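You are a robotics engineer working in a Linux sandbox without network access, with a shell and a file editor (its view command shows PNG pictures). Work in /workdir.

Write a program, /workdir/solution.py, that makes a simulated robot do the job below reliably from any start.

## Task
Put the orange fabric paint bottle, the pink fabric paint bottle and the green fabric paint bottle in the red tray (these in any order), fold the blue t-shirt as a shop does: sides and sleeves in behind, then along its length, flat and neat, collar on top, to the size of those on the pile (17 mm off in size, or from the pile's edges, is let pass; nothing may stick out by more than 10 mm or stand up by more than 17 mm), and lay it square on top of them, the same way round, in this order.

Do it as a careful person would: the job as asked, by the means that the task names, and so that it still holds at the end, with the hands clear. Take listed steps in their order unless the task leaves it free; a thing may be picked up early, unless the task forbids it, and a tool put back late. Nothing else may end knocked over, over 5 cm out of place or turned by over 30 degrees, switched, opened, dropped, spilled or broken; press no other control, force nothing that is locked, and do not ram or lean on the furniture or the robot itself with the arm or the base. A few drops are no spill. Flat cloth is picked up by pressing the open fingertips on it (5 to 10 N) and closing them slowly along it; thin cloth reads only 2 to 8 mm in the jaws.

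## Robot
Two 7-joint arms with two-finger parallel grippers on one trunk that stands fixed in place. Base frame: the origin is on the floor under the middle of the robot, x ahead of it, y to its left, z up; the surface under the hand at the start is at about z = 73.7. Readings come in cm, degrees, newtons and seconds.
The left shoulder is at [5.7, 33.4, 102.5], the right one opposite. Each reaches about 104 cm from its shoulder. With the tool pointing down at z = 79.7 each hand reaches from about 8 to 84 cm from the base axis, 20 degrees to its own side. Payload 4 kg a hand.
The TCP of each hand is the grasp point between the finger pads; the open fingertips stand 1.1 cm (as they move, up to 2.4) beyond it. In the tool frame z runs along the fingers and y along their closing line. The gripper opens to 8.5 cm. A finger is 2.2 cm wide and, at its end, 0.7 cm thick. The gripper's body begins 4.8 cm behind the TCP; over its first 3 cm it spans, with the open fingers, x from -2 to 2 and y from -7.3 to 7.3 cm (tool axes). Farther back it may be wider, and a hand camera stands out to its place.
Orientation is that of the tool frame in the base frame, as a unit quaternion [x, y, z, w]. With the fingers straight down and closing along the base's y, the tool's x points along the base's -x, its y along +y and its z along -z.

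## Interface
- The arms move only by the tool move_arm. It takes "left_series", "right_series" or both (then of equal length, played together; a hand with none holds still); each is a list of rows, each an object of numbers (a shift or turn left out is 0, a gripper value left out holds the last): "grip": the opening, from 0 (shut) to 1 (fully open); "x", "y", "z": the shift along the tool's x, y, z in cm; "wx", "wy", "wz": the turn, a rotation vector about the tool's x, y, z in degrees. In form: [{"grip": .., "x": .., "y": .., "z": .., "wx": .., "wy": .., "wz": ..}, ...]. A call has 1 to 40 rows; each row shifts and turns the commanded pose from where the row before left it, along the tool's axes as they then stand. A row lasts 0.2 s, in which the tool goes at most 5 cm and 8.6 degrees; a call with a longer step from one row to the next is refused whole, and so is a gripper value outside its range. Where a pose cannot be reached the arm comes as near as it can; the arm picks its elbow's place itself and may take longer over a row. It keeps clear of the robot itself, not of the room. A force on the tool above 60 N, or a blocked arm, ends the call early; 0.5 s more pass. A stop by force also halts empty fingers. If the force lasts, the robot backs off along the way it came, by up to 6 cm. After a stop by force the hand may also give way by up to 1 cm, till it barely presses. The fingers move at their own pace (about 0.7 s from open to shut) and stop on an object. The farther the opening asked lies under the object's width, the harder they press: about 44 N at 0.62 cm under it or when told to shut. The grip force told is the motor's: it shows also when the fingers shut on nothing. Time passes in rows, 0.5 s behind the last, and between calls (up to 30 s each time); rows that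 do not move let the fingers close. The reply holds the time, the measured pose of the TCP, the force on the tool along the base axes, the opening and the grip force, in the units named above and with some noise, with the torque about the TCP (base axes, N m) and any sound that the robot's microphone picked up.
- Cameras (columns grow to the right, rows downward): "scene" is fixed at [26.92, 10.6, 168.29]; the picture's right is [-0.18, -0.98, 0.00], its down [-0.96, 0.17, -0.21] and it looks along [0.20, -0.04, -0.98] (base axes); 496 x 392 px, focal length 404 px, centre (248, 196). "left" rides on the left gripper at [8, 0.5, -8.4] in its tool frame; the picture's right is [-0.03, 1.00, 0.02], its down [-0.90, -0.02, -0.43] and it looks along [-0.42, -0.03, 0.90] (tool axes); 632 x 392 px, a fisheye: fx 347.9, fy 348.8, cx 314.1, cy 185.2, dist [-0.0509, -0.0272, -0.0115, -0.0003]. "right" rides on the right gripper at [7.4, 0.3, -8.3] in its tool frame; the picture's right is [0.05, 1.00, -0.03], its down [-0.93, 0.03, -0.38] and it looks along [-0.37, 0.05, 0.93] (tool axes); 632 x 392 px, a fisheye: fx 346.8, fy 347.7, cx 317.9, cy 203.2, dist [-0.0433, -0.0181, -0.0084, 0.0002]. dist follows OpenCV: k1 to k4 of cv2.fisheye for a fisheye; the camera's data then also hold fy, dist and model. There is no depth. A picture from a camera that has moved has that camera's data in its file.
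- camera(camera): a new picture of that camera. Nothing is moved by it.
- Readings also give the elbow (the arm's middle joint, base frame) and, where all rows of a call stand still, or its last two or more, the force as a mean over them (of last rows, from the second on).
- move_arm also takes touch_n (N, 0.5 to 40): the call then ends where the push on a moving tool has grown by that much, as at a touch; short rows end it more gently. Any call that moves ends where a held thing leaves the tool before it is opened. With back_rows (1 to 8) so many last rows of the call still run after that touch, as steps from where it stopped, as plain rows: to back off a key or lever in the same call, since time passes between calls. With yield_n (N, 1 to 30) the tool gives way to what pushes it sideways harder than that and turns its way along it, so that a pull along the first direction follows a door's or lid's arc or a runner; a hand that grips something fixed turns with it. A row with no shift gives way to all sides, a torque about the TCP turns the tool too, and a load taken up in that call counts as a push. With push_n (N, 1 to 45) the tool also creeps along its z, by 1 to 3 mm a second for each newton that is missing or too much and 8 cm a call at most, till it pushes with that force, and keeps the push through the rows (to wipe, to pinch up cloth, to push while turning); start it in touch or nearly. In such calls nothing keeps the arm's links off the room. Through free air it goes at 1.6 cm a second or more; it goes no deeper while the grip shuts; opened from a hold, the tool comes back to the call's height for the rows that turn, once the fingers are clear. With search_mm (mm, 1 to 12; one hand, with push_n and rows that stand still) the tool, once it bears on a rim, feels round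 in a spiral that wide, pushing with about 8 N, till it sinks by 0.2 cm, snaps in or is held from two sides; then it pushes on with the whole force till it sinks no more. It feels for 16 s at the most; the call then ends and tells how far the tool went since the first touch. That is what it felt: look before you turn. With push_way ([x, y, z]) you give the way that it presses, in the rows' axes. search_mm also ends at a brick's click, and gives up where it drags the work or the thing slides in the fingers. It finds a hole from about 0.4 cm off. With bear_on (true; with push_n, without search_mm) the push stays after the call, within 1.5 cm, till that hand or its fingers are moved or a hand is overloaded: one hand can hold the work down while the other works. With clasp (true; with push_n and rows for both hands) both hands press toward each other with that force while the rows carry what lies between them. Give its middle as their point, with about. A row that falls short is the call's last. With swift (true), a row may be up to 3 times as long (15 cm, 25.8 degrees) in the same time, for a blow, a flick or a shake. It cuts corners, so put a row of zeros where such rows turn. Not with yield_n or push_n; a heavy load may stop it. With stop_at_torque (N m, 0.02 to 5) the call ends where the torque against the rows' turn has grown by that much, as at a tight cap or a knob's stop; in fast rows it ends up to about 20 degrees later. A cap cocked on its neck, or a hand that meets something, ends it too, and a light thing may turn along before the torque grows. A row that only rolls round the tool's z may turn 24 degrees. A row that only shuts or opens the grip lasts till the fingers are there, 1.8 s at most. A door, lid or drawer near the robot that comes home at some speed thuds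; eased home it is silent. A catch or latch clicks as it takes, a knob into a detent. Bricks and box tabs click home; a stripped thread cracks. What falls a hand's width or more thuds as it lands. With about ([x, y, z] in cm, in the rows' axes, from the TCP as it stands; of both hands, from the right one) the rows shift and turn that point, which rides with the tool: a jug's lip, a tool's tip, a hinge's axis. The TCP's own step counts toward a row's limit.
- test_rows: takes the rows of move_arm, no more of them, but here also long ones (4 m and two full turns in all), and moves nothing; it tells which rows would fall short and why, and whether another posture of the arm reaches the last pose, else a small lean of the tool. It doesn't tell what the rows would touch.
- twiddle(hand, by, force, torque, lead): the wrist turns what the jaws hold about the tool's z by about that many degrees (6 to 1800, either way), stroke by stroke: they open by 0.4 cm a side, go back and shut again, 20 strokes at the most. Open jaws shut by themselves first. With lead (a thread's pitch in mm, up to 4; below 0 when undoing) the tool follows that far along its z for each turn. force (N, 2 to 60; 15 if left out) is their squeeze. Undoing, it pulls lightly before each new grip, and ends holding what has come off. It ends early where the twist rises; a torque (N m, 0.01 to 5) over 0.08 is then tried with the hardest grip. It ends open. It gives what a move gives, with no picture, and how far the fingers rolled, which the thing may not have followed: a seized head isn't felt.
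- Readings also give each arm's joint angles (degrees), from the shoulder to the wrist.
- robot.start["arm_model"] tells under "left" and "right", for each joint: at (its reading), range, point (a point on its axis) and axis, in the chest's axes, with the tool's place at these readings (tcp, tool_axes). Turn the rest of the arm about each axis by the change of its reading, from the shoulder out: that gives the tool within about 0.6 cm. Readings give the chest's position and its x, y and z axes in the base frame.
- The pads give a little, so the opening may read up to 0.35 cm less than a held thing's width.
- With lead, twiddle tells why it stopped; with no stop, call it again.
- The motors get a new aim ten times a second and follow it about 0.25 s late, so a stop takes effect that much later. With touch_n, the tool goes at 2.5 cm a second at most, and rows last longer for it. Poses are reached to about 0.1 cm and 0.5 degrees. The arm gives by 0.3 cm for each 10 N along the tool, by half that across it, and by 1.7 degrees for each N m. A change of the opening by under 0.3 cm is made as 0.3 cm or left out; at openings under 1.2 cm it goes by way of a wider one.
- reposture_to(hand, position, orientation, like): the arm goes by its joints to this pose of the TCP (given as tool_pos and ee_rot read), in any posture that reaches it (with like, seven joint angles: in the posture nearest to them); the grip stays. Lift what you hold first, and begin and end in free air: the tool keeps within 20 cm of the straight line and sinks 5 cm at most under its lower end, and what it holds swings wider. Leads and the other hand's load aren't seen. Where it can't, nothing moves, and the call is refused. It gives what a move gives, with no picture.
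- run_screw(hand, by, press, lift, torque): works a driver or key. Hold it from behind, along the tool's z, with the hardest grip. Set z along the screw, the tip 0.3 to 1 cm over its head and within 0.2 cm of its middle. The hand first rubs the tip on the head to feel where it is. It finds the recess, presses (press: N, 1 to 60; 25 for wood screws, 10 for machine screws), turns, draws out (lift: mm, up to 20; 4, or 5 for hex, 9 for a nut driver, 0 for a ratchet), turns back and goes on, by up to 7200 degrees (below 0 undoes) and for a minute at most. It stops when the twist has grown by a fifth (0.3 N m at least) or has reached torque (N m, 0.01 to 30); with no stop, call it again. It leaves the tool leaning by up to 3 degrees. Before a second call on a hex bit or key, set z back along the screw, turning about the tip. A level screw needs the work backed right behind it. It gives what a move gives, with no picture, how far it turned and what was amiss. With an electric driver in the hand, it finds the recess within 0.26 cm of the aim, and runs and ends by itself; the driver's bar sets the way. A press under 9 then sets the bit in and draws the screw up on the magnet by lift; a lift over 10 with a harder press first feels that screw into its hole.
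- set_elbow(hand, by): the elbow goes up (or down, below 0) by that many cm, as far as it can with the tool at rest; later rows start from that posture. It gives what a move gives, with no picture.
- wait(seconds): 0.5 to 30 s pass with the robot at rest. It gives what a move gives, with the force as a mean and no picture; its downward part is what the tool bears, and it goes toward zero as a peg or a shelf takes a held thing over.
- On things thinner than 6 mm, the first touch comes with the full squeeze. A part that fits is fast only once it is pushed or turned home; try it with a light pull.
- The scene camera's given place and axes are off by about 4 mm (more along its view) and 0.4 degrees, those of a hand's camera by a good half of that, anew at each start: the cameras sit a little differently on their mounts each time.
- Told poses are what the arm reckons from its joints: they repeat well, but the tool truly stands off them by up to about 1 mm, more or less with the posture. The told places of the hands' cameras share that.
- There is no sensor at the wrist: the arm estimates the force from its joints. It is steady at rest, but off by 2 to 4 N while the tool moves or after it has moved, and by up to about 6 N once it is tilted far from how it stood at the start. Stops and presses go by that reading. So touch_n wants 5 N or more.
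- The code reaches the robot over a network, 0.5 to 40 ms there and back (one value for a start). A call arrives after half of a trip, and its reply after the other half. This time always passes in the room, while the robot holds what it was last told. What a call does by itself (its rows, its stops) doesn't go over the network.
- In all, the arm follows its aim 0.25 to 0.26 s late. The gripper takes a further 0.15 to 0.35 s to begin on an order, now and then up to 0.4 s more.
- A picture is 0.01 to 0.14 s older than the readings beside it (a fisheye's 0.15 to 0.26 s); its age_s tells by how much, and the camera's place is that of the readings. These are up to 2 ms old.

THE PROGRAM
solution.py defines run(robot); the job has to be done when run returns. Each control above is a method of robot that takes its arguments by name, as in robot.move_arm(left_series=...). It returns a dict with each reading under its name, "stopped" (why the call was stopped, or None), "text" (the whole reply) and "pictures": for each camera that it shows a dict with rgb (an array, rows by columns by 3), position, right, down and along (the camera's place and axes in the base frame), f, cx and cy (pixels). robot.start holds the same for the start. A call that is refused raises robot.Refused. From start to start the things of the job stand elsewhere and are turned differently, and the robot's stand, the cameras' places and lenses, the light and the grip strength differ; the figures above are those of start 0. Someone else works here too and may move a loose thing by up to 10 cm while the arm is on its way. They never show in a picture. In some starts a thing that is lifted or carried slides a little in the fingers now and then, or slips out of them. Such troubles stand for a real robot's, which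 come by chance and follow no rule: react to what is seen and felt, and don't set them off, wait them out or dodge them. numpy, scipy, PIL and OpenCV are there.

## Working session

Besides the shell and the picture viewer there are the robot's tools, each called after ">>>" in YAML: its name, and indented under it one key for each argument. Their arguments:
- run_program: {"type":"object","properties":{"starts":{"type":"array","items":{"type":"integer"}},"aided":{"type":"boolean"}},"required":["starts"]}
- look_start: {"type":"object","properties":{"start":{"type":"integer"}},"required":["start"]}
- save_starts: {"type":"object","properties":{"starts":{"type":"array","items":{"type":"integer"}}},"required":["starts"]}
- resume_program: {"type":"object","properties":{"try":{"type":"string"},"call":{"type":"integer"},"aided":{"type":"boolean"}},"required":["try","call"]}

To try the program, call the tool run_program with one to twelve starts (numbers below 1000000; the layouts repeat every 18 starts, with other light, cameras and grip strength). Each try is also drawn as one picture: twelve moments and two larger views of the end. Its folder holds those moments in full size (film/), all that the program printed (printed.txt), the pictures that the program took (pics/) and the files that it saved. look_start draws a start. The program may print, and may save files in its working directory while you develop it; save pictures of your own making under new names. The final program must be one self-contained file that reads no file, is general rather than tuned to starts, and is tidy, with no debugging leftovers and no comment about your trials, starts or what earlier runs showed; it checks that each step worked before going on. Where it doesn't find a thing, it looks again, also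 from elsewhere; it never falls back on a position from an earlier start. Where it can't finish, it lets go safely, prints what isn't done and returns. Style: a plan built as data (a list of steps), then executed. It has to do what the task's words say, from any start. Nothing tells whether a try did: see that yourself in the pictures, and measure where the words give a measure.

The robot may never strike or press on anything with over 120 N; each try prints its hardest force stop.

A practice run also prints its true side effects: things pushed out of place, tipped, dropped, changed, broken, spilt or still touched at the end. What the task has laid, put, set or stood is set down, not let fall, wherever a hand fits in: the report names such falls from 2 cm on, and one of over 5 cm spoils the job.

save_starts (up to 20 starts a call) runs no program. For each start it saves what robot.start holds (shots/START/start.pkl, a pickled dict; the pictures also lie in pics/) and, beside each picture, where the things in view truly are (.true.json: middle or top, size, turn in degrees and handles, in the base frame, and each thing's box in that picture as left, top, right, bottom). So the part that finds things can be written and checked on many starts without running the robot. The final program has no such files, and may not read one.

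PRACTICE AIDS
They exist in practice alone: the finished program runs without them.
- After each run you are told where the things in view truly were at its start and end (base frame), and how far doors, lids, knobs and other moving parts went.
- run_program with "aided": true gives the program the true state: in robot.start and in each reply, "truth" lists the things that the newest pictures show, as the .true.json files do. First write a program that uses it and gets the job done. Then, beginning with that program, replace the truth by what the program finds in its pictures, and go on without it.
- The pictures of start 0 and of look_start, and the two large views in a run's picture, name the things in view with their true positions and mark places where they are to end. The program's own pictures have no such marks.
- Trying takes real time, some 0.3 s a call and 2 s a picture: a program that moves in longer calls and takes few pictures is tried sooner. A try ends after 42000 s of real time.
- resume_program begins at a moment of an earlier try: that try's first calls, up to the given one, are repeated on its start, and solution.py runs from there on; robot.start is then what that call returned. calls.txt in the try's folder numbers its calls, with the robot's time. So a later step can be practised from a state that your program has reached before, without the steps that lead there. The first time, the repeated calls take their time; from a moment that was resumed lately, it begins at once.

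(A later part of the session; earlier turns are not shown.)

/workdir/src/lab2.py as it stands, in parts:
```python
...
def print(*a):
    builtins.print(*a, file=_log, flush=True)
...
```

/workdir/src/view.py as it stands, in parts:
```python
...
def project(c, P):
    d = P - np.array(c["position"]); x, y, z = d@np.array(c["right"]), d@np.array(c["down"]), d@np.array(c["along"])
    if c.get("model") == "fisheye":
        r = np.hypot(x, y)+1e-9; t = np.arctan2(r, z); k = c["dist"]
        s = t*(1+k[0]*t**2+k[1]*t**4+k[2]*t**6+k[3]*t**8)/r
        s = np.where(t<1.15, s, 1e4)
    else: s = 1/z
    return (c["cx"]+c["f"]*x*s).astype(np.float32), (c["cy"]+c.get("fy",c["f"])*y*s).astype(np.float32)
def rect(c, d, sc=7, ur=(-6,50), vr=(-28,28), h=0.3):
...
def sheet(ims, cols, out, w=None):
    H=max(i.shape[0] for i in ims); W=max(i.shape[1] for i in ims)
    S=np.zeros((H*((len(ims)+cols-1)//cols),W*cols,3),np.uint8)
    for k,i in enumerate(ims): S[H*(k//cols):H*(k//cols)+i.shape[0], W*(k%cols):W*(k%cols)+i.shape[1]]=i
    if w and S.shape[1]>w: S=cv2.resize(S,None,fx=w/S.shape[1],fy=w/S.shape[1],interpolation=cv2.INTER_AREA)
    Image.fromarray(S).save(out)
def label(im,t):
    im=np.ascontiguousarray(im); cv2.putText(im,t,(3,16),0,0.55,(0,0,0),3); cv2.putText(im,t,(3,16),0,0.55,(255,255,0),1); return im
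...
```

```bash
cd /workdir; cat src/e7.py; cat src/mk.py; cat src/view.py; cat src/v3.py; cat src/tab.py
```

```text
def refit(L):
    hem, corner = np.array(L.t["own_corners"][0][:2]), np.array(L.t["own_corners"][3][:2])
    a = ang(corner - hem) - ang([34.7, -8.6])
    L.frame(hem + 16.65 * way(a + 90), a)

def side(L, sg, rise=0.65, op=3.3, lean=10, sweep=4, ropen=2.2, tilt=1.5, sp=2.6, along=2.3, top=9.6, bot=7.9, edge=0.6, dz=0, hs=(1.5, 1.9)):
    D = lambda a, b: L.D(a, sg * b)
    line = unit(D(42.7, top - bot)); nl = np.array([-line[1], line[0]])
    M = lambda d: d - 2 * (d @ nl) * nl
    def mirror(p, extra):
        o = L.P(0, sg * (bot + extra))[:2]; return o + M(p[:2] - o)
    L.pinch({"right": (L.P(2, sg * 13.8), D(0, 1), 5, None)}, 3.3)
    e = at(mirror(L.aim["right"], 0.5), L.z + 1.5)
    L.arc({"right": pose("right", e, L.v, D(0, 20), near=L.aim["right"][3])}, n=8)
    L.letgo(["right"], D(0, -3))
    L.snap("hem", "right")
    corner = np.array(L.t["own_corners"][2 if sg > 0 else 3][:2])
    nn, c = D(-0.547, 0.837), D(-0.837, -0.547)
    a = ang(corner - L.P(42, sg * 11)[:2]) - ang(D(-7.3, 14.25)); nn, c = way(ang(nn) + a), way(ang(c) + a)
    L.pinch({"right": (corner + along * c - nn * (op + edge), nn, 0, None)}, op)
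    e = mirror(L.P(34.7, sg * 25.25)[:2] + along * D(-0.837, -0.547) - D(-0.547, 0.837) * (op + edge - .15), 0.6)
    L.arc({"right": pose("right", at(e, L.z + hs[sg < 0]), M(D(-0.547, 0.837)), -M(D(-0.547, 0.837)) * lean, near=L.aim["right"][3])}, rise=rise)
    L.letgo(["right"], M(D(-0.547, 0.837)) * sweep, ropen, dz)
    L.snap("curl", "right")
    spread(L, e - M(D(-0.547, 0.837)) * 4.4 + M(D(-0.837, -0.547)) * sp, M(D(-0.547, 0.837)), L.z + 0.6, tilt)
    L.look("side%d" % (sg < 0))

def scoop(L, nose, d, lean, op, deep, yaw, lean2=None):
    """lower fingertip on the table, slid along d under the nose"""
    def p(s, o, le, up=0):
        q = np.array([*at(nose + d * s, L.z), yaw, *(d * le)]); z = rot(q).apply([0, 0, 1]); y = at(d * np.cos(np.radians(le)), np.sin(np.radians(le)))
        q[:3] += y * o / 2 - z * ext(o); q[2] += 0.7 * np.sin(np.radians(le)) + 0.08 + up
        return q
    L.play({"right": [p(-2, op, lean, 12), p(-2, op, lean, 3), p(-2, op, lean, 0.8), p(-1.5, op, lean)]}, op)
    L.play({"right": [p(deep, op, lean)]}, step=1.0)
    n = int(op / 0.5); ks = list(range(1, n + 2)) + [n + 1.01]; lean2 = lean if lean2 is None else lean2
    L.play({"right": [p(deep + 0.01 * k, max(0.6, op * (1 - (k - 1) / n)), lean + (lean2 - lean) * min(1, 1.6 * k / n)) for k in ks]}, [op * max(0, 1 - k / n) for k in ks])
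    print("PINCH scoop", L.now["right_opening"])


def roll(L, inner, op, yaw, top):
    """far fingertip stays on the cloth at inner, the near one slides on the table"""
    def p(o):
        le = min(top, np.degrees(np.arcsin(min(1, 0.85 / o)))); c, s = np.cos(np.radians(le)), np.sin(np.radians(le))
        return np.array([*at(inner - L.u * o / 2 * c, L.z + 0.8 - o / 2 * s + 0.5 * s), yaw, *(L.u * le)])
    L.play({"right": [moved(p(op), dz=d) for d in (14, 5, 2, 0.5, ext(op))]}, op)
    n = int(op / 0.5); ks = list(range(1, n + 2)) + [n + 1.01]
    L.play({"right": [moved(p(max(0.9, op * (1 - (k - 1) / n))), L.u * 0.005 * k, ext(op) - 0.8 * (ext(op) - ext(op * (1 - (k - 1) / n)))) for k in ks]}, [op * max(0, 1 - k / n) for k in ks], push_n=7)
    print("PINCH roll", L.now["right_opening"])

def transfer(L, kind, near, far, lean=45, op=5, deep=2.5, lay=50, over=3):
    pc, pu = np.array([42, -52.]), way(-5); R = "right"
    if kind == "scoop": scoop(L, L.P(near, 0)[:2], L.u, lean, op, deep, L.yaw - 90)
    elif kind == "wall": roll(L, L.P(near + op - 1.2, 0)[:2], op, L.yaw - 90, lean)
    L.snap("tpinched", R, "left")
    p = L.aim[R]; span = 17
    L.play({R: [np.array([*moved(p, L.u * span * 0.6 * (1 - np.cos(a)), span * np.sin(a))[:4], *(p[4:] * np.cos(a) ** 2)]) for a in np.radians([8, 20, 35, 50, 70, 90])] + [np.array([*moved(p, L.u * span * 0.6, span + 8)[:4], 0, 0])]})
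    L.sync(R)
    z = L.z + 4.0; yaw = p[3] - 180 + (-5 - L.yaw); go = -pu; neck = pc + 9.4 * pu
    foot = neck - go * over
    L.play({R: [np.array([*at(foot - go * 2, z + span + 5), yaw, 0, 0])], "left": [np.array([52, -18, 90, -90, 10, -55.])]})
    L.snap("hang", "left", R)
    span = L.aim[R][2] - L.t["neck"][2] - 0.7; print("PINCH span %.1f" % span)
    path = [np.array([*at(foot - go * 1.5, z + span - over * 0.3), yaw, 0, 0])]
    while reach(R, np.array([*at(neck + go * (span + 3), z + 1.6), yaw, *(-go * lay)])) < 26 and lay > 0: lay -= 1
    print("PINCH lay", lay)
    for k in np.arange(1, 13) / 12:
        a = k * np.pi / 2
        path.append(np.array([*at(foot + go * (span + over) * (0.5 * np.sin(a) + 0.5 * k), z + 1.5 + (span - over * 0.3 - 1.5) * (0.5 * np.cos(a) + 0.5 * (1 - k))), yaw, *(-go * lay * k)]))
    L.play({R: path}, step=3.5)
    L.snap("laid", R, "left")
    e = path[-1]
    L.play({R: [fit(R, moved(e, go * s, dz), pu, near=26.2) for s, dz in ((0.1, 0.2), (0.3, 0.5), (1.5, 0.5), (3, 0.4), (4.5, 0.3), (6, 0.3), (7.5, 1), (7.5, 4), (7, 8))]}, 2.6)
    top = lambda: fit(R, [*at(pc, L.z + 27), -265, 0, -15])
    L.play({R: [top()], "left": [np.array([42, -28, 84, -90, 5, -55.])]}, 8.5)
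    L.frame(pc - 20 * pu, -5); L.snap("free", "left", R)
    near, far = axis(L, 5.5); L.sync(R)
    for k, t in enumerate(["ABH", "BAH", "CAH"][L.var % 3]):
        for sg in (1, -1):
            P = lambda du, h: np.array([*L.P(near + du, sg * 2.6, 4 + h + ext(8.5)), L.yaw - 180, 0, 0])
            if t == "A": L.play({R: [P(*a) for a in ((3, 7), (2.6, 3.5), (1.8, 1.5), (1.3, 0.8), (1.3, 0.8), (1.3, 3), (1.3, 7))]}, 8.5)
            if t == "C": L.play({R: [P(*a) for a in ((7, 7), (7, 3), (6, 1.8), (4, 1.6), (2, 1.5), (0, 1.5), (-2, 1.5), (-2, 4), (-2, 7))]}, 8.5)
            if t == "B": spread(L, L.P(near + 7.5, sg * 6.3)[:2], -L.u, L.z + 4.8, 3); L.sync(R)
            if t == "H":
                L.play({R: [P(*a) for a in ((0.8, 7), (0.8, 3), (0.8, 0.8))]}, 8.5)
                L.play({R: [P(0.8 + 0.01 * i, 0.8) for i in range(5)]}, push_n=30)
                L.play({R: [P(0.8, 7)]}); L.sync(R)
        L.play({R: [top()]}, 8.5); L.snap("fix%d" % k, "left", R)

def spread(L, a, d, z, tilt):
    p = pose("right", at(a, z), d, d * tilt, near=L.aim["right"][3], level=True)
    q = lambda o, dz=0: moved(p, d * o / 2, ext(o) + dz)
    L.play({"right": [q(1.3, h) for h in (7, 3, 1, 0)]}, 1.3)
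    ops = [1.3, 1.3, 2.4, 3.5, 4.6, 5.7, 6.7, 7.6, 8.5, 8.5]
    L.play({"right": [q(o + 0.01 * i) for i, o in enumerate([1.35] + ops[:-1])]}, ops, push_n=5)
    L.play({"right": [moved(L.aim["right"], dz=h) for h in (3, 7)]}); L.sync("right")

def look(s, tag, c=None, h=32):
    c = s.P(22, 0) if c is None else c
    p = fit("right", [*at(c[:2] - s.v, s.z + h), s.yaw - 90, *(15 * s.v)])
    s.play({"right": [moved(s.aim["right"], dz=6)]}, 8.5)
    s.now = s.robot.reposture_to(hand="right", position=list(tcp(p)), orientation=list(rot(p).as_quat()), like=[-10, 30, -35, 80, 18, 78, 60])
    s.aim["right"] = p; s.sync("right"); s.snap(tag, "right")
Lab.look = look

def run(robot):
    L = Lab(robot); L.home(); var = L.var; two = var % 2
    kw = [dict(), dict(op=2.6), dict(tilt=4)][var // 4]; kw["bot"] = 8.2 if two else 7.3
    side(L, 1, **kw); refit(L); side(L, -1, **kw)
    near, far = axis(L)
    if two:
        L.play({"left": [np.array([40, 12, 95, -90, 0, 0.])], "right": [np.array([42, -32, 95, -270, 0, 0.])]})
        V = {"left": 5.2, "right": -5.2}; N = {"left": -90, "right": -270}
        L.pinch({h: (L.P(near + 3.3, v), -L.u, 7, N[h]) for h, v in V.items()}, 4.2, side={h: -L.v * v for h, v in V.items()})
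        L.arc({h: pose(h, L.P(far - 3.0, v, 2.4), L.u, -L.v * v * 1.5, near=N[h]) for h, v in V.items()}, n=16, rise=0.6)
        L.letgo(list(V), L.u * 4.5, 2.4, -0.4)
        L.play({"left": [np.array([45, 30, 100, -90, 0, 0.])]}, 8.5)
    else:
        L.pinch({"right": (L.P(near + 3.6, 0), -L.u, 7, -90)}, 4.4)
        L.arc({"right": pose("right", L.P(far - 3.2, 0, 2.3), L.u, -L.u * 12, near=-90)}, n=16, rise=0.6)
        L.letgo(["right"], L.u * 4.5, 2.4, -0.3)
    L.look("done", L.P(32, 0), 26)
    near, far = axis(L, 1.2)
    L.play({"left": [fit("left", [*L.P(30, 20, 13), -90, 0, -45])]}, 8.5)
    transfer(L, "wall", near, far, lean=[7, 25][var // 2 % 2], op=8)
import sys,pickle
keys=[[round(float(x),2) for x in pickle.load(open(f"/workdir/shots/{s}/start.pkl","rb"))["pictures"]["scene"]["position"]] for s in sys.argv[2:]]
open("/workdir/solution.py","w").write("".join(open("/workdir/src/"+f+".py").read() for f in ["lab2"]+sys.argv[1].split("+"))+"\nKEYS=%r\n"%keys)
import sys, pickle, numpy as np, cv2, glob
from PIL import Image
def project(c, P):
    d = P - np.array(c["position"]); x, y, z = d@np.array(c["right"]), d@np.array(c["down"]), d@np.array(c["along"])
    if c.get("model") == "fisheye":
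        r = np.hypot(x, y)+1e-9; t = np.arctan2(r, z); k = c["dist"]
        s = t*(1+k[0]*t**2+k[1]*t**4+k[2]*t**6+k[3]*t**8)/r
        s = np.where(t<1.15, s, 1e4)
    else: s = 1/z
    return (c["cx"]+c["f"]*x*s).astype(np.float32), (c["cy"]+c.get("fy",c["f"])*y*s).astype(np.float32)
def rect(c, d, sc=7, ur=(-6,50), vr=(-28,28), h=0.3):
    u=d["u"]; v=np.array([-u[1],u[0]])
    U,V=np.meshgrid(np.arange(ur[1],ur[0],-1/sc), np.arange(vr[1],vr[0],-1/sc), indexing="ij")
    P=np.dstack([d["o"][0]+U*u[0]+V*v[0], d["o"][1]+U*u[1]+V*v[1], U*0+d["z"]+h])
    im=cv2.remap(np.array(c["rgb"]).astype(np.uint8), *project(c,P), cv2.INTER_CUBIC)
    for a in range(-20,70,10):
        for b in range(-60,60,10):
            cv2.circle(im,(int((vr[1]-b)*sc),int((ur[1]-a)*sc)),1,(255,255,0),-1)
    return im
def sheet(ims, cols, out, w=None):
    H=max(i.shape[0] for i in ims); W=max(i.shape[1] for i in ims)
    S=np.zeros((H*((len(ims)+cols-1)//cols),W*cols,3),np.uint8)
    for k,i in enumerate(ims): S[H*(k//cols):H*(k//cols)+i.shape[0], W*(k%cols):W*(k%cols)+i.shape[1]]=i
    if w and S.shape[1]>w: S=cv2.resize(S,None,fx=w/S.shape[1],fy=w/S.shape[1],interpolation=cv2.INTER_AREA)
    Image.fromarray(S).save(out)
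def label(im,t):
    im=np.ascontiguousarray(im); cv2.putText(im,t,(3,16),0,0.55,(0,0,0),3); cv2.putText(im,t,(3,16),0,0.55,(255,255,0),1); return im
if __name__=="__main__":
    # view.py cols glob spec...   spec = tag:cam[:r]
    cols=int(sys.argv[1]); ims=[]
    for f in sorted(glob.glob("/workdir/runs/"+sys.argv[2]+"/shots.pkl"), key=lambda f:(len(f),f)):
        d=pickle.load(open(f,"rb"))
        for tag,cam,c in d["shots"]:
            for sp in sys.argv[3:]:
                sp=sp.split(":")
                if sp[0] in (tag,"*") and sp[1] in (cam,"*"):
                    im=np.array(c["rgb"]).astype(np.uint8).copy(); im=im if len(sp)<3 else rect(c,d) if sp[2]=="r" else im[::-1,::-1].copy()
                    ims.append(label(im,f.split("/")[-2][4:]+" "+tag+" "+cam[0]))
    sheet(ims,cols,"/workdir/v/a.png",1600)
from view import *
# v3.py prefix starts(comma) spec...
ims=[]
for n in sys.argv[2].split(","):
    d=pickle.load(open(f"/workdir/runs/{sys.argv[1]}_start{n}/shots.pkl","rb"))
    for sp in sys.argv[4:]:
        sp=sp.split(":"); cs=[c for t,cam,c in d["shots"] if t==sp[0] and cam==sp[1]]
        if not cs: ims.append(np.zeros((10,10,3),np.uint8)); continue
        c=cs[-1]; im=np.array(c["rgb"]).astype(np.uint8).copy(); im=im if len(sp)<3 else rect(c,d) if sp[2]=="r" else im[::-1,::-1].copy()
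        ims.append(label(im,n+" "+sp[0]))
sheet(ims,int(sys.argv[3]),"/workdir/v/a.png",1800)
import glob,sys,re,numpy as np
for f in sorted(glob.glob(f"/workdir/runs/{sys.argv[1]}*/log.txt"),key=lambda f:(len(f),f)):
    o=[f.split("/")[-2][9:]]; seen=set()
    for l in open(f):
        if l.startswith("PINCH"): o.append(l[6:-1])
        if "!!" in l: o.append(l.strip()[:70])
        m=re.match(r"TRUE (\w+) (\[.*\]) neck (\[.*\]) mid (\S+) top (\S+)",l)
        if m:
            t=m[1]; c=np.array(eval(m[2])); n=np.array(eval(m[3])); hem=c[:2].mean(0)
            if t in("side1","curl","side0"): o.append(f"[cuffs {c[2,1]} {c[3,1]} top {m[5]}]")
            if t in("done","tpinched"): o.append(f"[{t[:2]} short {n[0]-hem[0]:.1f} top {m[5]}]")
            if t=="hang": o.append(f"[hang short {hem[2]-n[2]:.1f} top {m[5]}]")
            if t in("free","fix0","fix1","fix2"): o.append(f"[{t} neck {n[0]} {n[1]} short {n[0]-hem[0]:.1f} top {m[5]}]")
    print(*o)
```

```bash
cd /workdir; cat src/kin.py; cat src/s1.py; ls runs | tail -40; ls shots; nproc; free -g
```

```text
import numpy as np, pickle
from scipy.spatial.transform import Rotation
class Kin:
    def __init__(s, start, h):
        m = start["arm_model"][h]
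        s.at = np.radians(m["at"]); s.rng = np.radians(m["range"]); s.pt = np.array(m["point"]); s.ax = np.array(m["axis"]); s.ax/=np.linalg.norm(s.ax,axis=1)[:,None]
        s.tcp = np.array(m["tcp"]); s.R = np.array(m["tool_axes"]).T; s.chest = np.array(start["chest position"])
    def fk(s, q):
        R = np.eye(3); t = np.zeros(3); P=[]; A=[]
        Rs = Rotation.from_rotvec(s.ax*(q-s.at)[:,None]).as_matrix()
        for i in range(7):
            P.append(R@s.pt[i]+t); A.append(R@s.ax[i])
            t = t + R@(s.pt[i]-Rs[i]@s.pt[i]); R = R@Rs[i]
        return R@s.tcp+t+s.chest, R@s.R, np.array(P)+s.chest, np.array(A)
    def ik(s, q, p, r, it=30):
        q=q.copy(); Rm=r.as_matrix()
        for _ in range(it):
            x,R,P,A = s.fk(q)
            e = np.r_[(p-x)/30, Rotation.from_matrix(Rm@R.T).as_rotvec()]
            if np.linalg.norm(e)<1e-4: break
            J = np.vstack([np.cross(A,x-P).T/30, A.T])
            free=np.ones(7,bool)
            for _ in range(3):
                Jf=J*free
                dq = Jf.T@np.linalg.solve(Jf@Jf.T+1e-3*np.eye(6), e)
                bad=((q+dq<s.rng[:,0])|(q+dq>s.rng[:,1]))&free
                if not bad.any(): break
                free&=~bad
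            q = np.clip(q+dq*min(1,0.3/(np.abs(dq).max()+1e-9)), s.rng[:,0], s.rng[:,1])
        return q, np.linalg.norm(e[:3])*30, np.degrees(np.linalg.norm(e[3:]))
if __name__=="__main__":
    d=pickle.load(open('/workdir/shots/3/start.pkl','rb'))
    k=Kin(d,'right')
    print(k.fk(np.radians([-11.4, 56.5, -57.5, 110.0, 68.2, 51.6, 97.2]))[0], k.fk(np.radians([-19.3, 66.3, -62.3, 26.6, 53.9, 117.3, 175.2]))[0])
    np.set_printoptions(precision=2,suppress=True)
    for h in ('left','right'):
        print(*Kin(d,h).fk(np.zeros(7)),sep='\n')
def run(robot):
    L = Lab(robot); L.home(); T = {}
    def shot(tag, *cams):
        for c in cams:
            r = robot.camera(camera=c); L.shots.append((tag, c, r["pictures"][c]))
            for t in r.get("truth", []): T[t["name"]] = t
    A = lambda *p: np.array(p, float)
    L.play({"left": [A(42, 30, 108, -90, 0, 0)], "right": [A(55, -30, 110, -90, 0, 0)]}, 8.5); shot("a", "left", "right")
    L.play({"left": [A(32, 14, 112, -10, 0, 0)], "right": [A(38, -57, 116, 0, 0, 0)]}); shot("b", "left", "right")
    L.play({"right": [A(45, -65, 112, -15, 0, 0)]}); shot("b2", "right")
    L.play({"left": [A(40, 38, 100, -90, 0, 0)], "right": [A(45, -20, 118, 0, -5, 0)]}); shot("c", "right")
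    p = [t for n, t in T.items() if "pile" in n or "folded" in n]
    print(list(T), p)
    if p:
        c = np.array(p[0]["centre"][:2])
        L.play({"right": [fit("right", A(c[0], c[1] - 1, 102, -90, 0, 15))]}); shot("d", "right")
        L.play({"right": [fit("right", A(c[0] + 3, c[1], 102, 0, -10, 0))]}); shot("e", "right")
    pickle.dump(dict(shots=L.shots, z=L.z, o=L.o, u=L.u, T=T), open("shots.pkl", "wb"))
010_start16
010_start17
010_start4
010_start6
011_start116
011_start134
011_start152
011_start170
011_start188
011_start206
011_start26
011_start44
011_start62
011_start8
011_start80
011_start98
012_start116
012_start134
012_start152
012_start170
012_start188
012_start206
012_start26
012_start44
012_start62
012_start8
012_start80
012_start98
013_start116
013_start134
013_start152
013_start170
013_start188
013_start206
013_start26
013_start44
013_start62
013_start8
013_start80
013_start98
0
1
10
11
116
12
13
134
14
15
152
16
17
170
18
188
2
206
23
26
29
3
31
35
36
4
41
44
49
5
53
6
62
7
8
80
9
98
2
               total        used        free      shared  buff/cache   available
Mem:               3           0           3           0           0           3
Swap:              0           0           0
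```

```bash
cd /workdir; cat src/v2.py; ls runs | grep -E "^(009|010)" | tr '\n' ' '; python3 - <<'E'
import pickle
d=pickle.load(open('runs/009_start0/shots.pkl','rb'))
print([(t,c) for t,c,_ in d['shots']])
for k,v in d['T'].items(): print(k,v)
print({k:(v if k!='rgb' else None) for k,v in d['shots'][0][2].items()})
E
```

```text
from view import *
ims=[]
for n in [0,1,2,3,4,5,6,7,8,9,10,29,12,13,14,15,16,17]:
    f=sorted(glob.glob(f"/workdir/runs/0[01][09]_start{n}/shots.pkl"))[-1]; d=pickle.load(open(f,"rb"))
    dd=dict(o=np.zeros(2),u=np.array([1.,0]),z=d["z"])
    R=[rect(c,dd,3.2,(10,110),(-95,55),0.5).astype(float) for t,cam,c in d["shots"] if (t,cam) in (("a","right"),("b","right"),("c","right"),("a","left"))]
    R=[R[3],R[1],R[2],R[0]]; o=R[0].copy()
    for r in R[1:]:
        m=cv2.dilate((o.max(2)<75).astype(np.uint8),np.ones((9,9)))>0; m&=r.max(2)>75; o[m]=r[m]
    ims.append(label(o.astype(np.uint8),str(n)))
sheet(ims,4,"/workdir/v/a.png",1900)
009_start0 009_start1 009_start10 009_start2 009_start29 009_start3 009_start4 009_start5 009_start6 009_start7 009_start8 009_start9 010_start12 010_start13 010_start14 010_start15 010_start16 010_start17 010_start4 010_start6 [('a', 'left'), ('a', 'right'), ('b', 'left'), ('b', 'right'), ('c', 'right'), ('d', 'right'), ('e', 'right')]
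fabric paint bottle {'name': 'fabric paint bottle', 'centre': [45.0, 16.5, 78.2], 'size': [3.5, 3.5, 9.1], 'yaw': -98.0, 'tilt': 0, 'foot_top_z': [73.7, 82.8]}
red tray {'name': 'red tray', 'top': [56.2, 20.8, 74.1], 'size': [11.4, 13.6], 'yaw': -84.0}
blue t-shirt {'name': 'blue t-shirt', 'centre': [63.0, -8.2, 74.0], 'corners': [[38.8, 5.0, 73.9], [42.3, -28.0, 73.9], [85.7, -12.3, 73.9], [71.3, 17.8, 74.0]], 'top_z': 76.7, 'own_corners': [[42.3, -28.0, 73.9], [38.8, 5.0, 73.9], [72.4, 17.1, 73.9], [66.5, -17.3, 76.2]], 'lies_open': 0.97, 'neck': [83.5, -7.1, 73.9]}
bottle tray {'name': 'bottle tray', 'centre': [56.2, 20.8, 74.8], 'size': [12.5, 14.6, 2.2], 'yaw': -84.0, 'tilt': 0, 'foot_top_z': [73.7, 75.9]}
folded white t-shirt {'name': 'folded white t-shirt', 'centre': [70.8, -51.3, 76.6], 'corners': [[58.9, -45.7, 76.6], [60.3, -59.6, 76.6], [80.5, -59.7, 77.2], [78.6, -41.2, 77.4]], 'top_z': 77.7}
folded yellow t-shirt {'name': 'folded yellow t-shirt', 'centre': [71.4, -50.6, 74.7], 'corners': [[60.6, -58.3, 74.8], [80.5, -59.3, 75.3], [79.5, -41.0, 75.4], [59.8, -44.6, 74.9]], 'top_z': 75.7}
{'position': array([ 42.45,  37.91, 118.67]), 'right': array([ 0.9995, -0.0272, -0.0176]), 'down': array([-0.0172, -0.9047,  0.4257]), 'along': array([-0.0274, -0.4251, -0.9047]), 'f': 347.9, 'cx': 314.1, 'cy': 185.2, 'fy': 348.8, 'dist': array([-0.0509, -0.0272, -0.0115, -0.0003]), 'model': 'fisheye', 'age_s': 0.197, 'rgb': None}
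```

```bash
cd /workdir/src; python3 v3.py 009 0,5,9 3 a:left a:right b:left b:right c:right d:right
```

```text
(no output)
```

View /workdir/v/a.png

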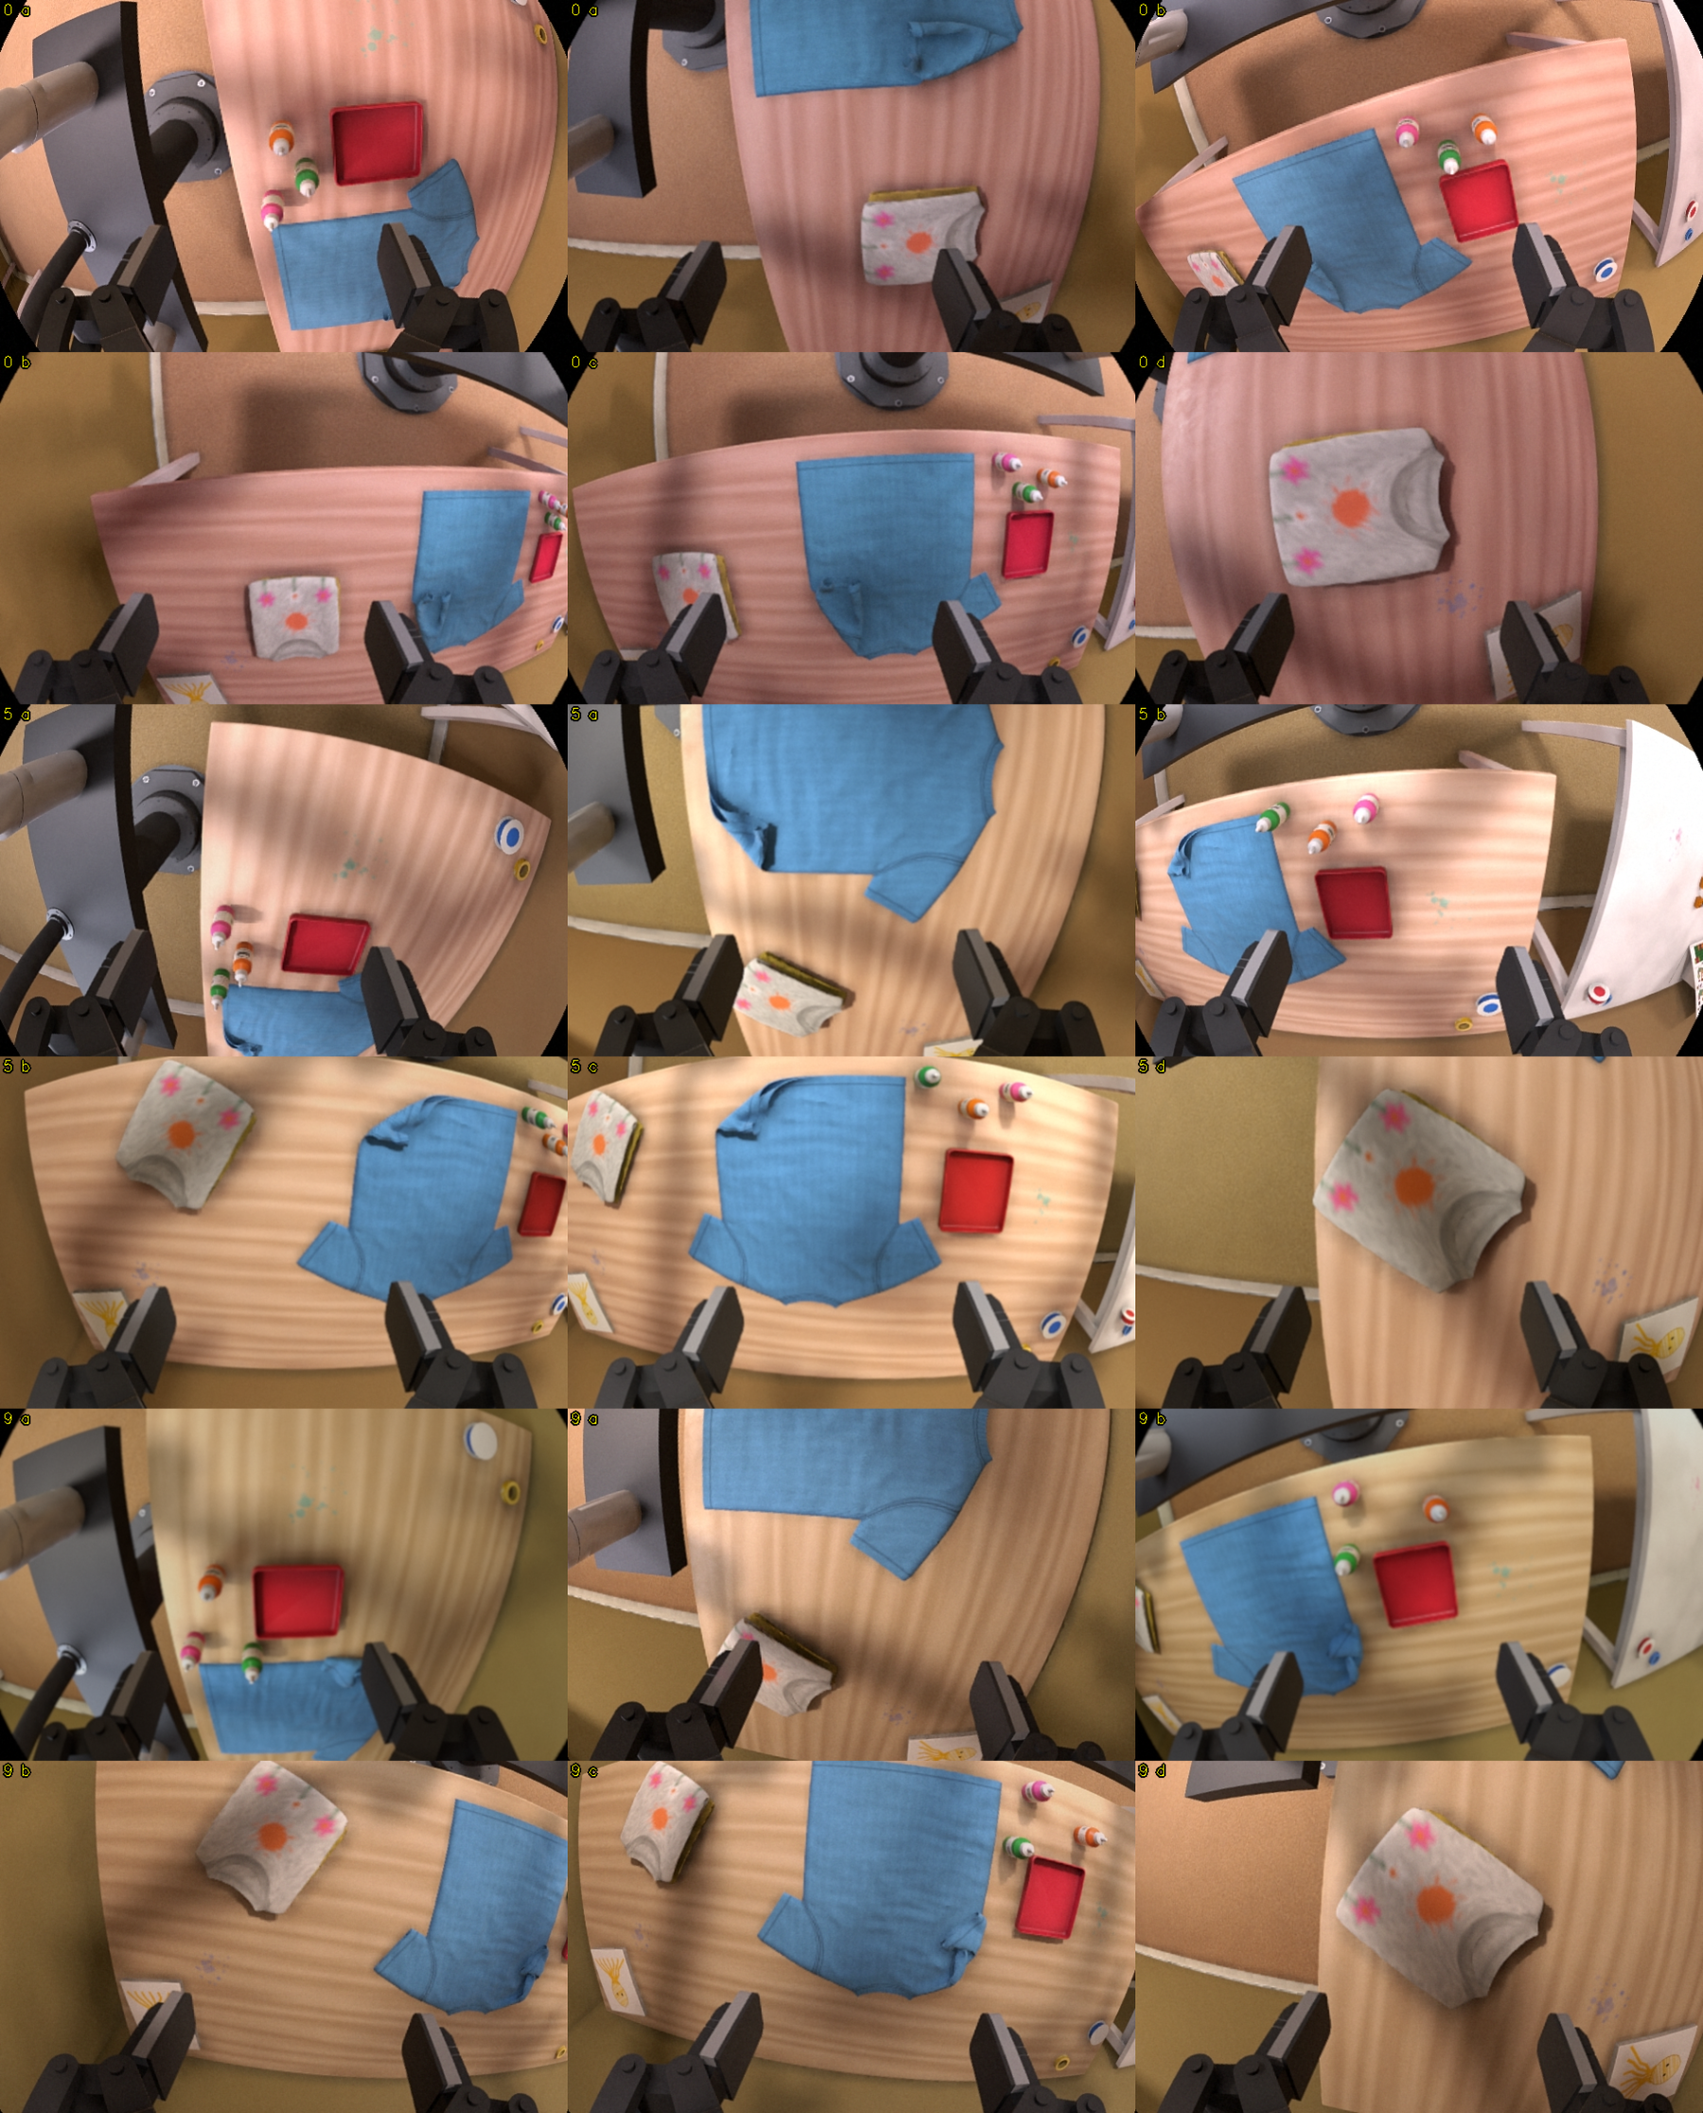

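```bash
cd /workdir/src; cat > v6.py <<'E'
from view import *
ims=[]
for n in [0,9,15,5,6,12,13,14,16,17,1,2]:
    f=sorted(glob.glob(f"/workdir/runs/0[01][09]_start{n}/shots.pkl"))[-1]; d=pickle.load(open(f,"rb"))
    t=d["T"]["blue t-shirt"]; 
    print(n,t["own_corners"],t["neck"],t["top_z"]-d["z"],t.get("lies_open"),d["z"])
    c=[c for tg,cam,c in d["shots"] if (tg,cam)==("c","right")][0]
    dd=dict(o=np.array([t["neck"][0]-44,t["centre"][1]]),u=np.array([1.,0]),z=d["z"])
    im=rect(c,dd,8,(-6,50),(-29,29),0.3)
    for p in t["own_corners"]+[t["neck"]]:
        cv2.circle(im,(int((29-(p[1]-dd["o"][1]))*8),int((50-(p[0]-dd["o"][0]))*8)),3,(255,0,0),-1)
    ims.append(label(im,str(n)))
sheet(ims,4,"/workdir/v/a.png",1900)
E
python3 v6.py
```

```text
0 [[42.3, -28.0, 73.9], [38.8, 5.0, 73.9], [72.4, 17.1, 73.9], [66.5, -17.3, 76.2]] [83.5, -7.1, 73.9] 3.0 0.97 73.7
9 [[26.5, -32.5, 74.8], [27.4, 0.7, 74.8], [59.1, -6.2, 75.9], [61.2, -41.7, 74.9]] [69.9, -16.4, 74.8] 3.0 1.0 74.6
15 [[42.2, -29.0, 74.9], [38.9, 4.2, 74.9], [73.1, 6.9, 76.1], [77.6, -33.9, 75.0]] [83.5, -7.8, 74.9] 3.1000000000000085 1.0 74.8
5 [[41.0, -36.7, 76.7], [33.7, -11.2, 74.2], [68.9, -4.5, 74.3], [66.0, -54.8, 74.2]] [76.2, -30.1, 74.2] 2.9000000000000057 1.0 74.0
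6 [[54.7, -18.4, 74.7], [40.2, -0.8, 73.3], [74.1, 10.6, 73.4], [77.9, -39.8, 73.4]] [84.8, -13.9, 73.3] 3.4000000000000057 0.99 73.1
12 [[38.5, -13.8, 76.1], [24.8, 3.7, 74.6], [59.8, 11.2, 74.6], [57.8, -39.2, 74.6]] [67.6, -14.3, 74.5] 3.3999999999999915 0.97 74.4
13 [[60.5, -21.5, 75.8], [40.6, -2.9, 74.2], [75.0, 7.3, 74.0], [76.7, -43.1, 74.0]] [84.6, -17.6, 73.9] 3.0 0.94 73.8
14 [[56.8, -24.6, 76.4], [39.0, 1.1, 75.7], [74.3, 7.1, 74.7], [69.3, -43.1, 74.8]] [80.5, -18.9, 74.7] 2.5 0.93 74.5
16 [[29.0, -29.3, 73.5], [35.1, -9.1, 75.7], [62.7, 13.2, 73.6], [63.9, -37.2, 73.7]] [72.1, -11.8, 73.5] 2.299999999999997 1.0 73.4
17 [[28.8, -31.8, 73.3], [28.7, 1.5, 73.3], [63.8, 9.5, 73.4], [63.9, -39.4, 73.8]] [66.8, -15.9, 74.9] 3.8000000000000114 0.98 73.1
1 [[25.0, -32.8, 74.7], [26.5, -0.8, 73.5], [61.7, 5.9, 73.6], [58.6, -44.5, 73.6]] [68.9, -19.9, 73.5] 2.299999999999997 1.0 73.3
2 [[24.7, -36.8, 75.1], [28.2, -3.7, 75.2], [63.8, 0.8, 75.2], [57.6, -48.7, 75.6]] [68.9, -25.4, 75.1] 1.7999999999999972 1.0 75.0
```

View /workdir/v/a.png

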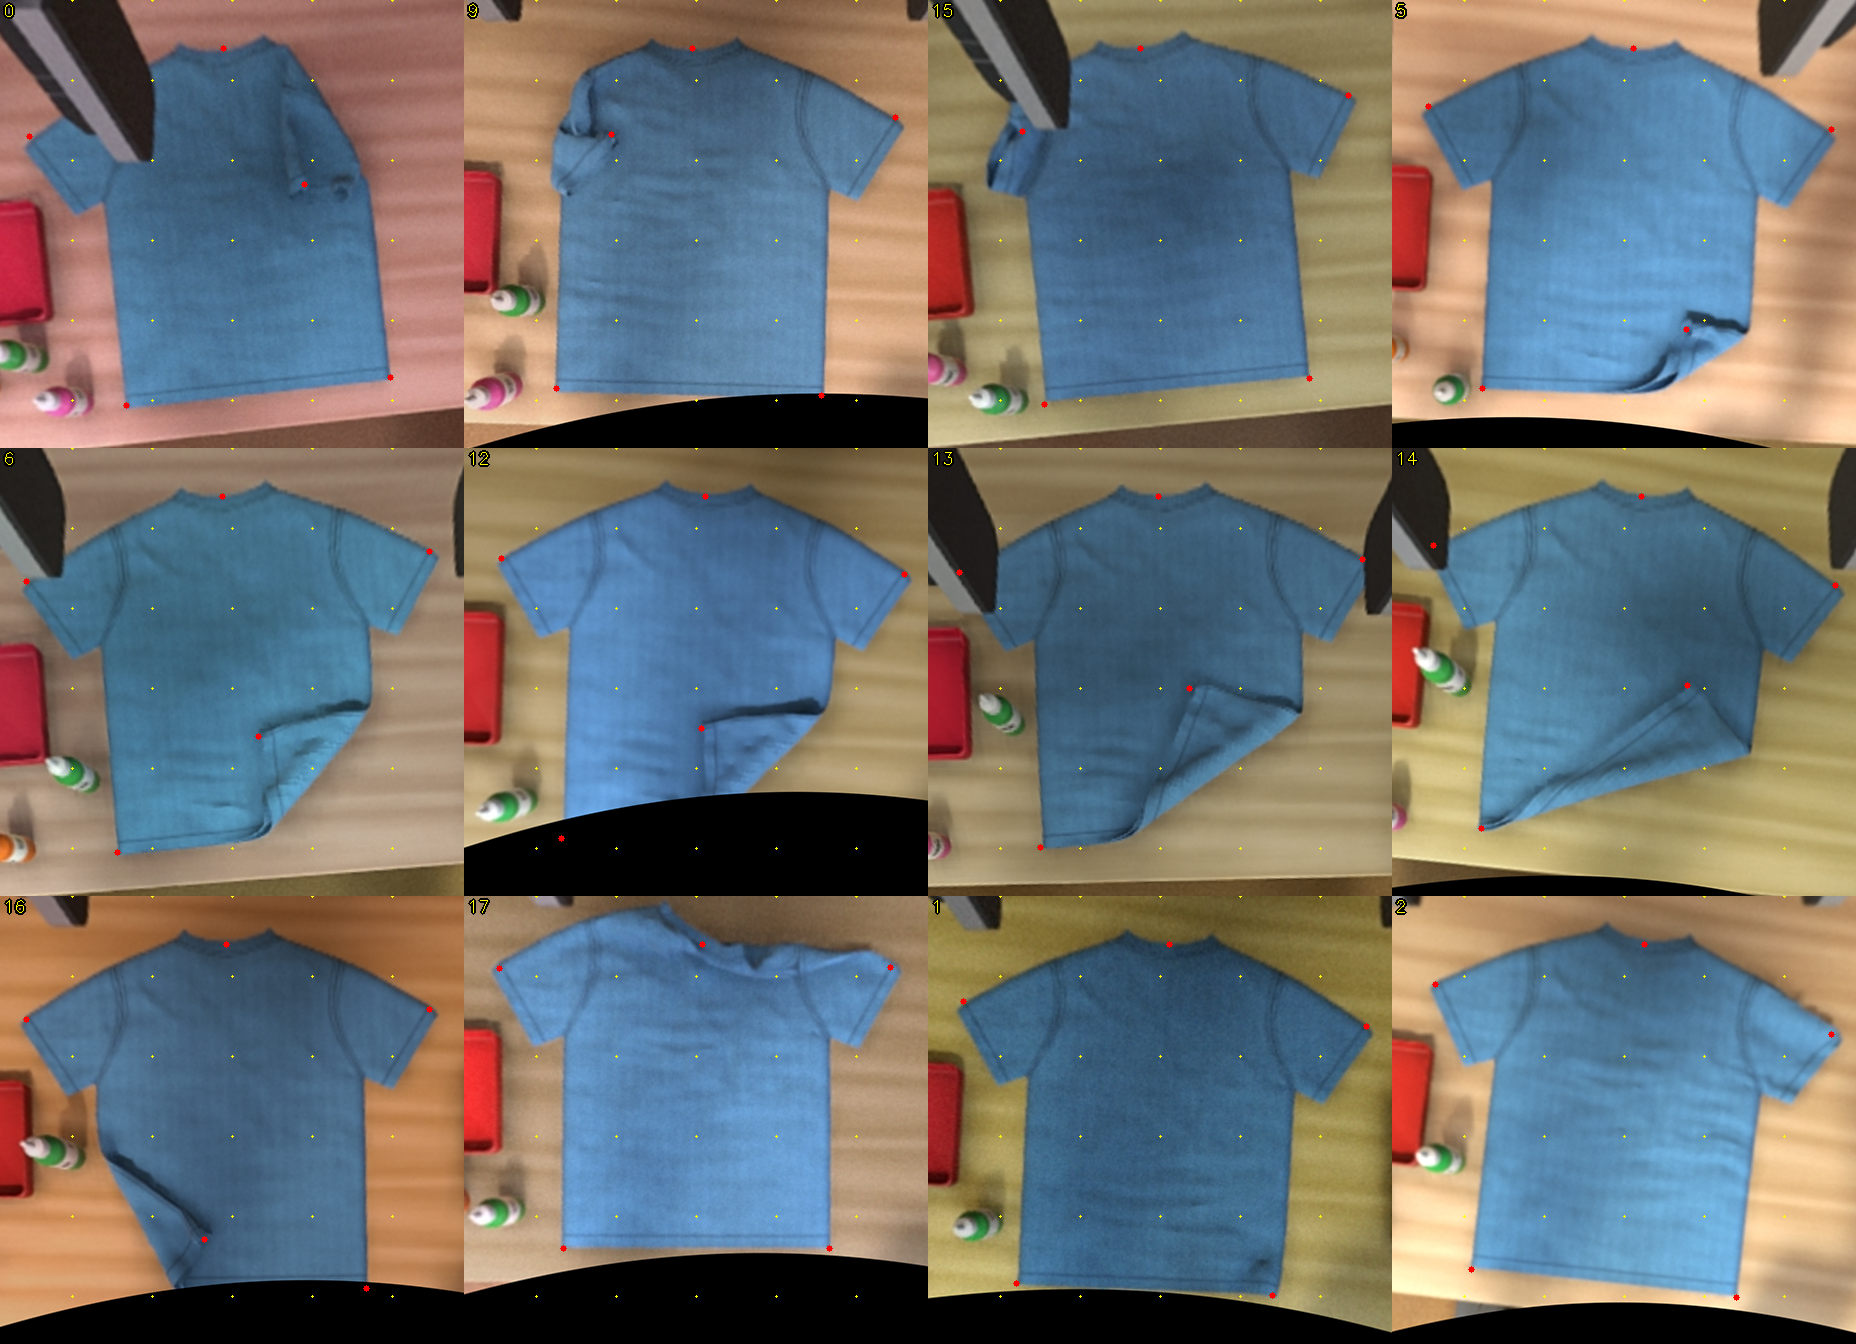

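```bash
cd /workdir/src; cat > data.py <<'E'
from view import *
import json
LAY=[0,1,2,3,4,5,6,7,8,9,10,29,12,13,14,15,16,17]
def load(n):
    f=sorted(glob.glob(f"/workdir/runs/0[01][09]_start{n}/shots.pkl"))[-1]; d=pickle.load(open(f,"rb"))
    B={}
    for g in glob.glob(f"/workdir/shots/{n}/pics/*.true.json"):
        j=json.load(open(g)); j=j if isinstance(j,list) else j.get("things",[])
        for t in j:
            if "paint bottle" in t["name"]: B[tuple(t["centre"])]=t
    d["B"]=list(B.values()); return d
E
cat > v7.py <<'E'
from data import *
ims=[]
for n in LAY:
    d=load(n); print(n,d["z"],[(b["name"][:6],b["centre"][:2],b["size"]) for b in d["B"]], d["T"]["bottle tray"]["centre"],d["T"]["bottle tray"]["size"],d["T"]["bottle tray"]["yaw"])
    c=[c for tg,cam,c in d["shots"] if (tg,cam)==("b","left")][0]
    P=np.mean([b["centre"] for b in d["B"]] or [d["T"]["fabric paint bottle"]["centre"]],0); x,y=project(c,P[None]); x=int(np.clip(x[0],90,540)); y=int(np.clip(y[0],70,320))
    ims.append(label(cv2.resize(np.array(c["rgb"]).astype(np.uint8)[y-70:y+70,x-90:x+90],None,fx=2,fy=2,interpolation=cv2.INTER_CUBIC),str(n)))
sheet(ims,5,"/workdir/v/a.png",1900)
E
python3 v7.py
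```

```text
0 73.7 [('fabric', [41.4, 22.6], [3.5, 3.5, 9.1]), ('fabric', [39.6, 10.8], [3.5, 3.5, 9.1]), ('fabric', [45.0, 16.5], [3.5, 3.5, 9.1])] [56.2, 20.8, 74.8] [12.5, 14.6, 2.2] -84.0
1 73.3 [('fabric', [27.2, 15.5], [3.5, 3.5, 9.2]), ('fabric', [33.9, 14.5], [3.5, 3.5, 9.2]), ('fabric', [34.2, 2.8], [3.5, 3.5, 9.2])] [46.5, 12.1, 74.5] [12.0, 14.9, 2.3] -94.0
2 75.0 [('fabric', [32.5, 13.3], [3.3, 3.3, 10.5]), ('fabric', [33.6, 8.5], [3.3, 3.3, 10.5]), ('fabric', [41.4, -1.3], [3.3, 3.3, 10.5])] [48.7, 8.0, 76.0] [12.9, 15.1, 2.1] -97.0
3 73.9 [('fabric', [54.9, 29.5], [3.4, 3.4, 9.5]), ('fabric', [42.8, 14.3], [3.4, 3.4, 9.5]), ('fabric', [56.4, 7.0], [3.4, 3.4, 9.5])] [59.3, 17.8, 75.1] [11.5, 14.5, 2.3] -89.0Traceback (most recent call last):
  File "/workdir/src/v7.py", line 4, in <module>
    d=load(n); print(n,d["z"],[(b["name"][:6],b["centre"][:2],b["size"]) for b in d["B"]], d["T"]["bottle tray"]["centre"],d["T"]["bottle tray"]["size"],d["T"]["bottle tray"]["yaw"])
                                                                                           ~~~~~~^^^^^^^^^^^^^^^
KeyError: 'bottle tray'
```

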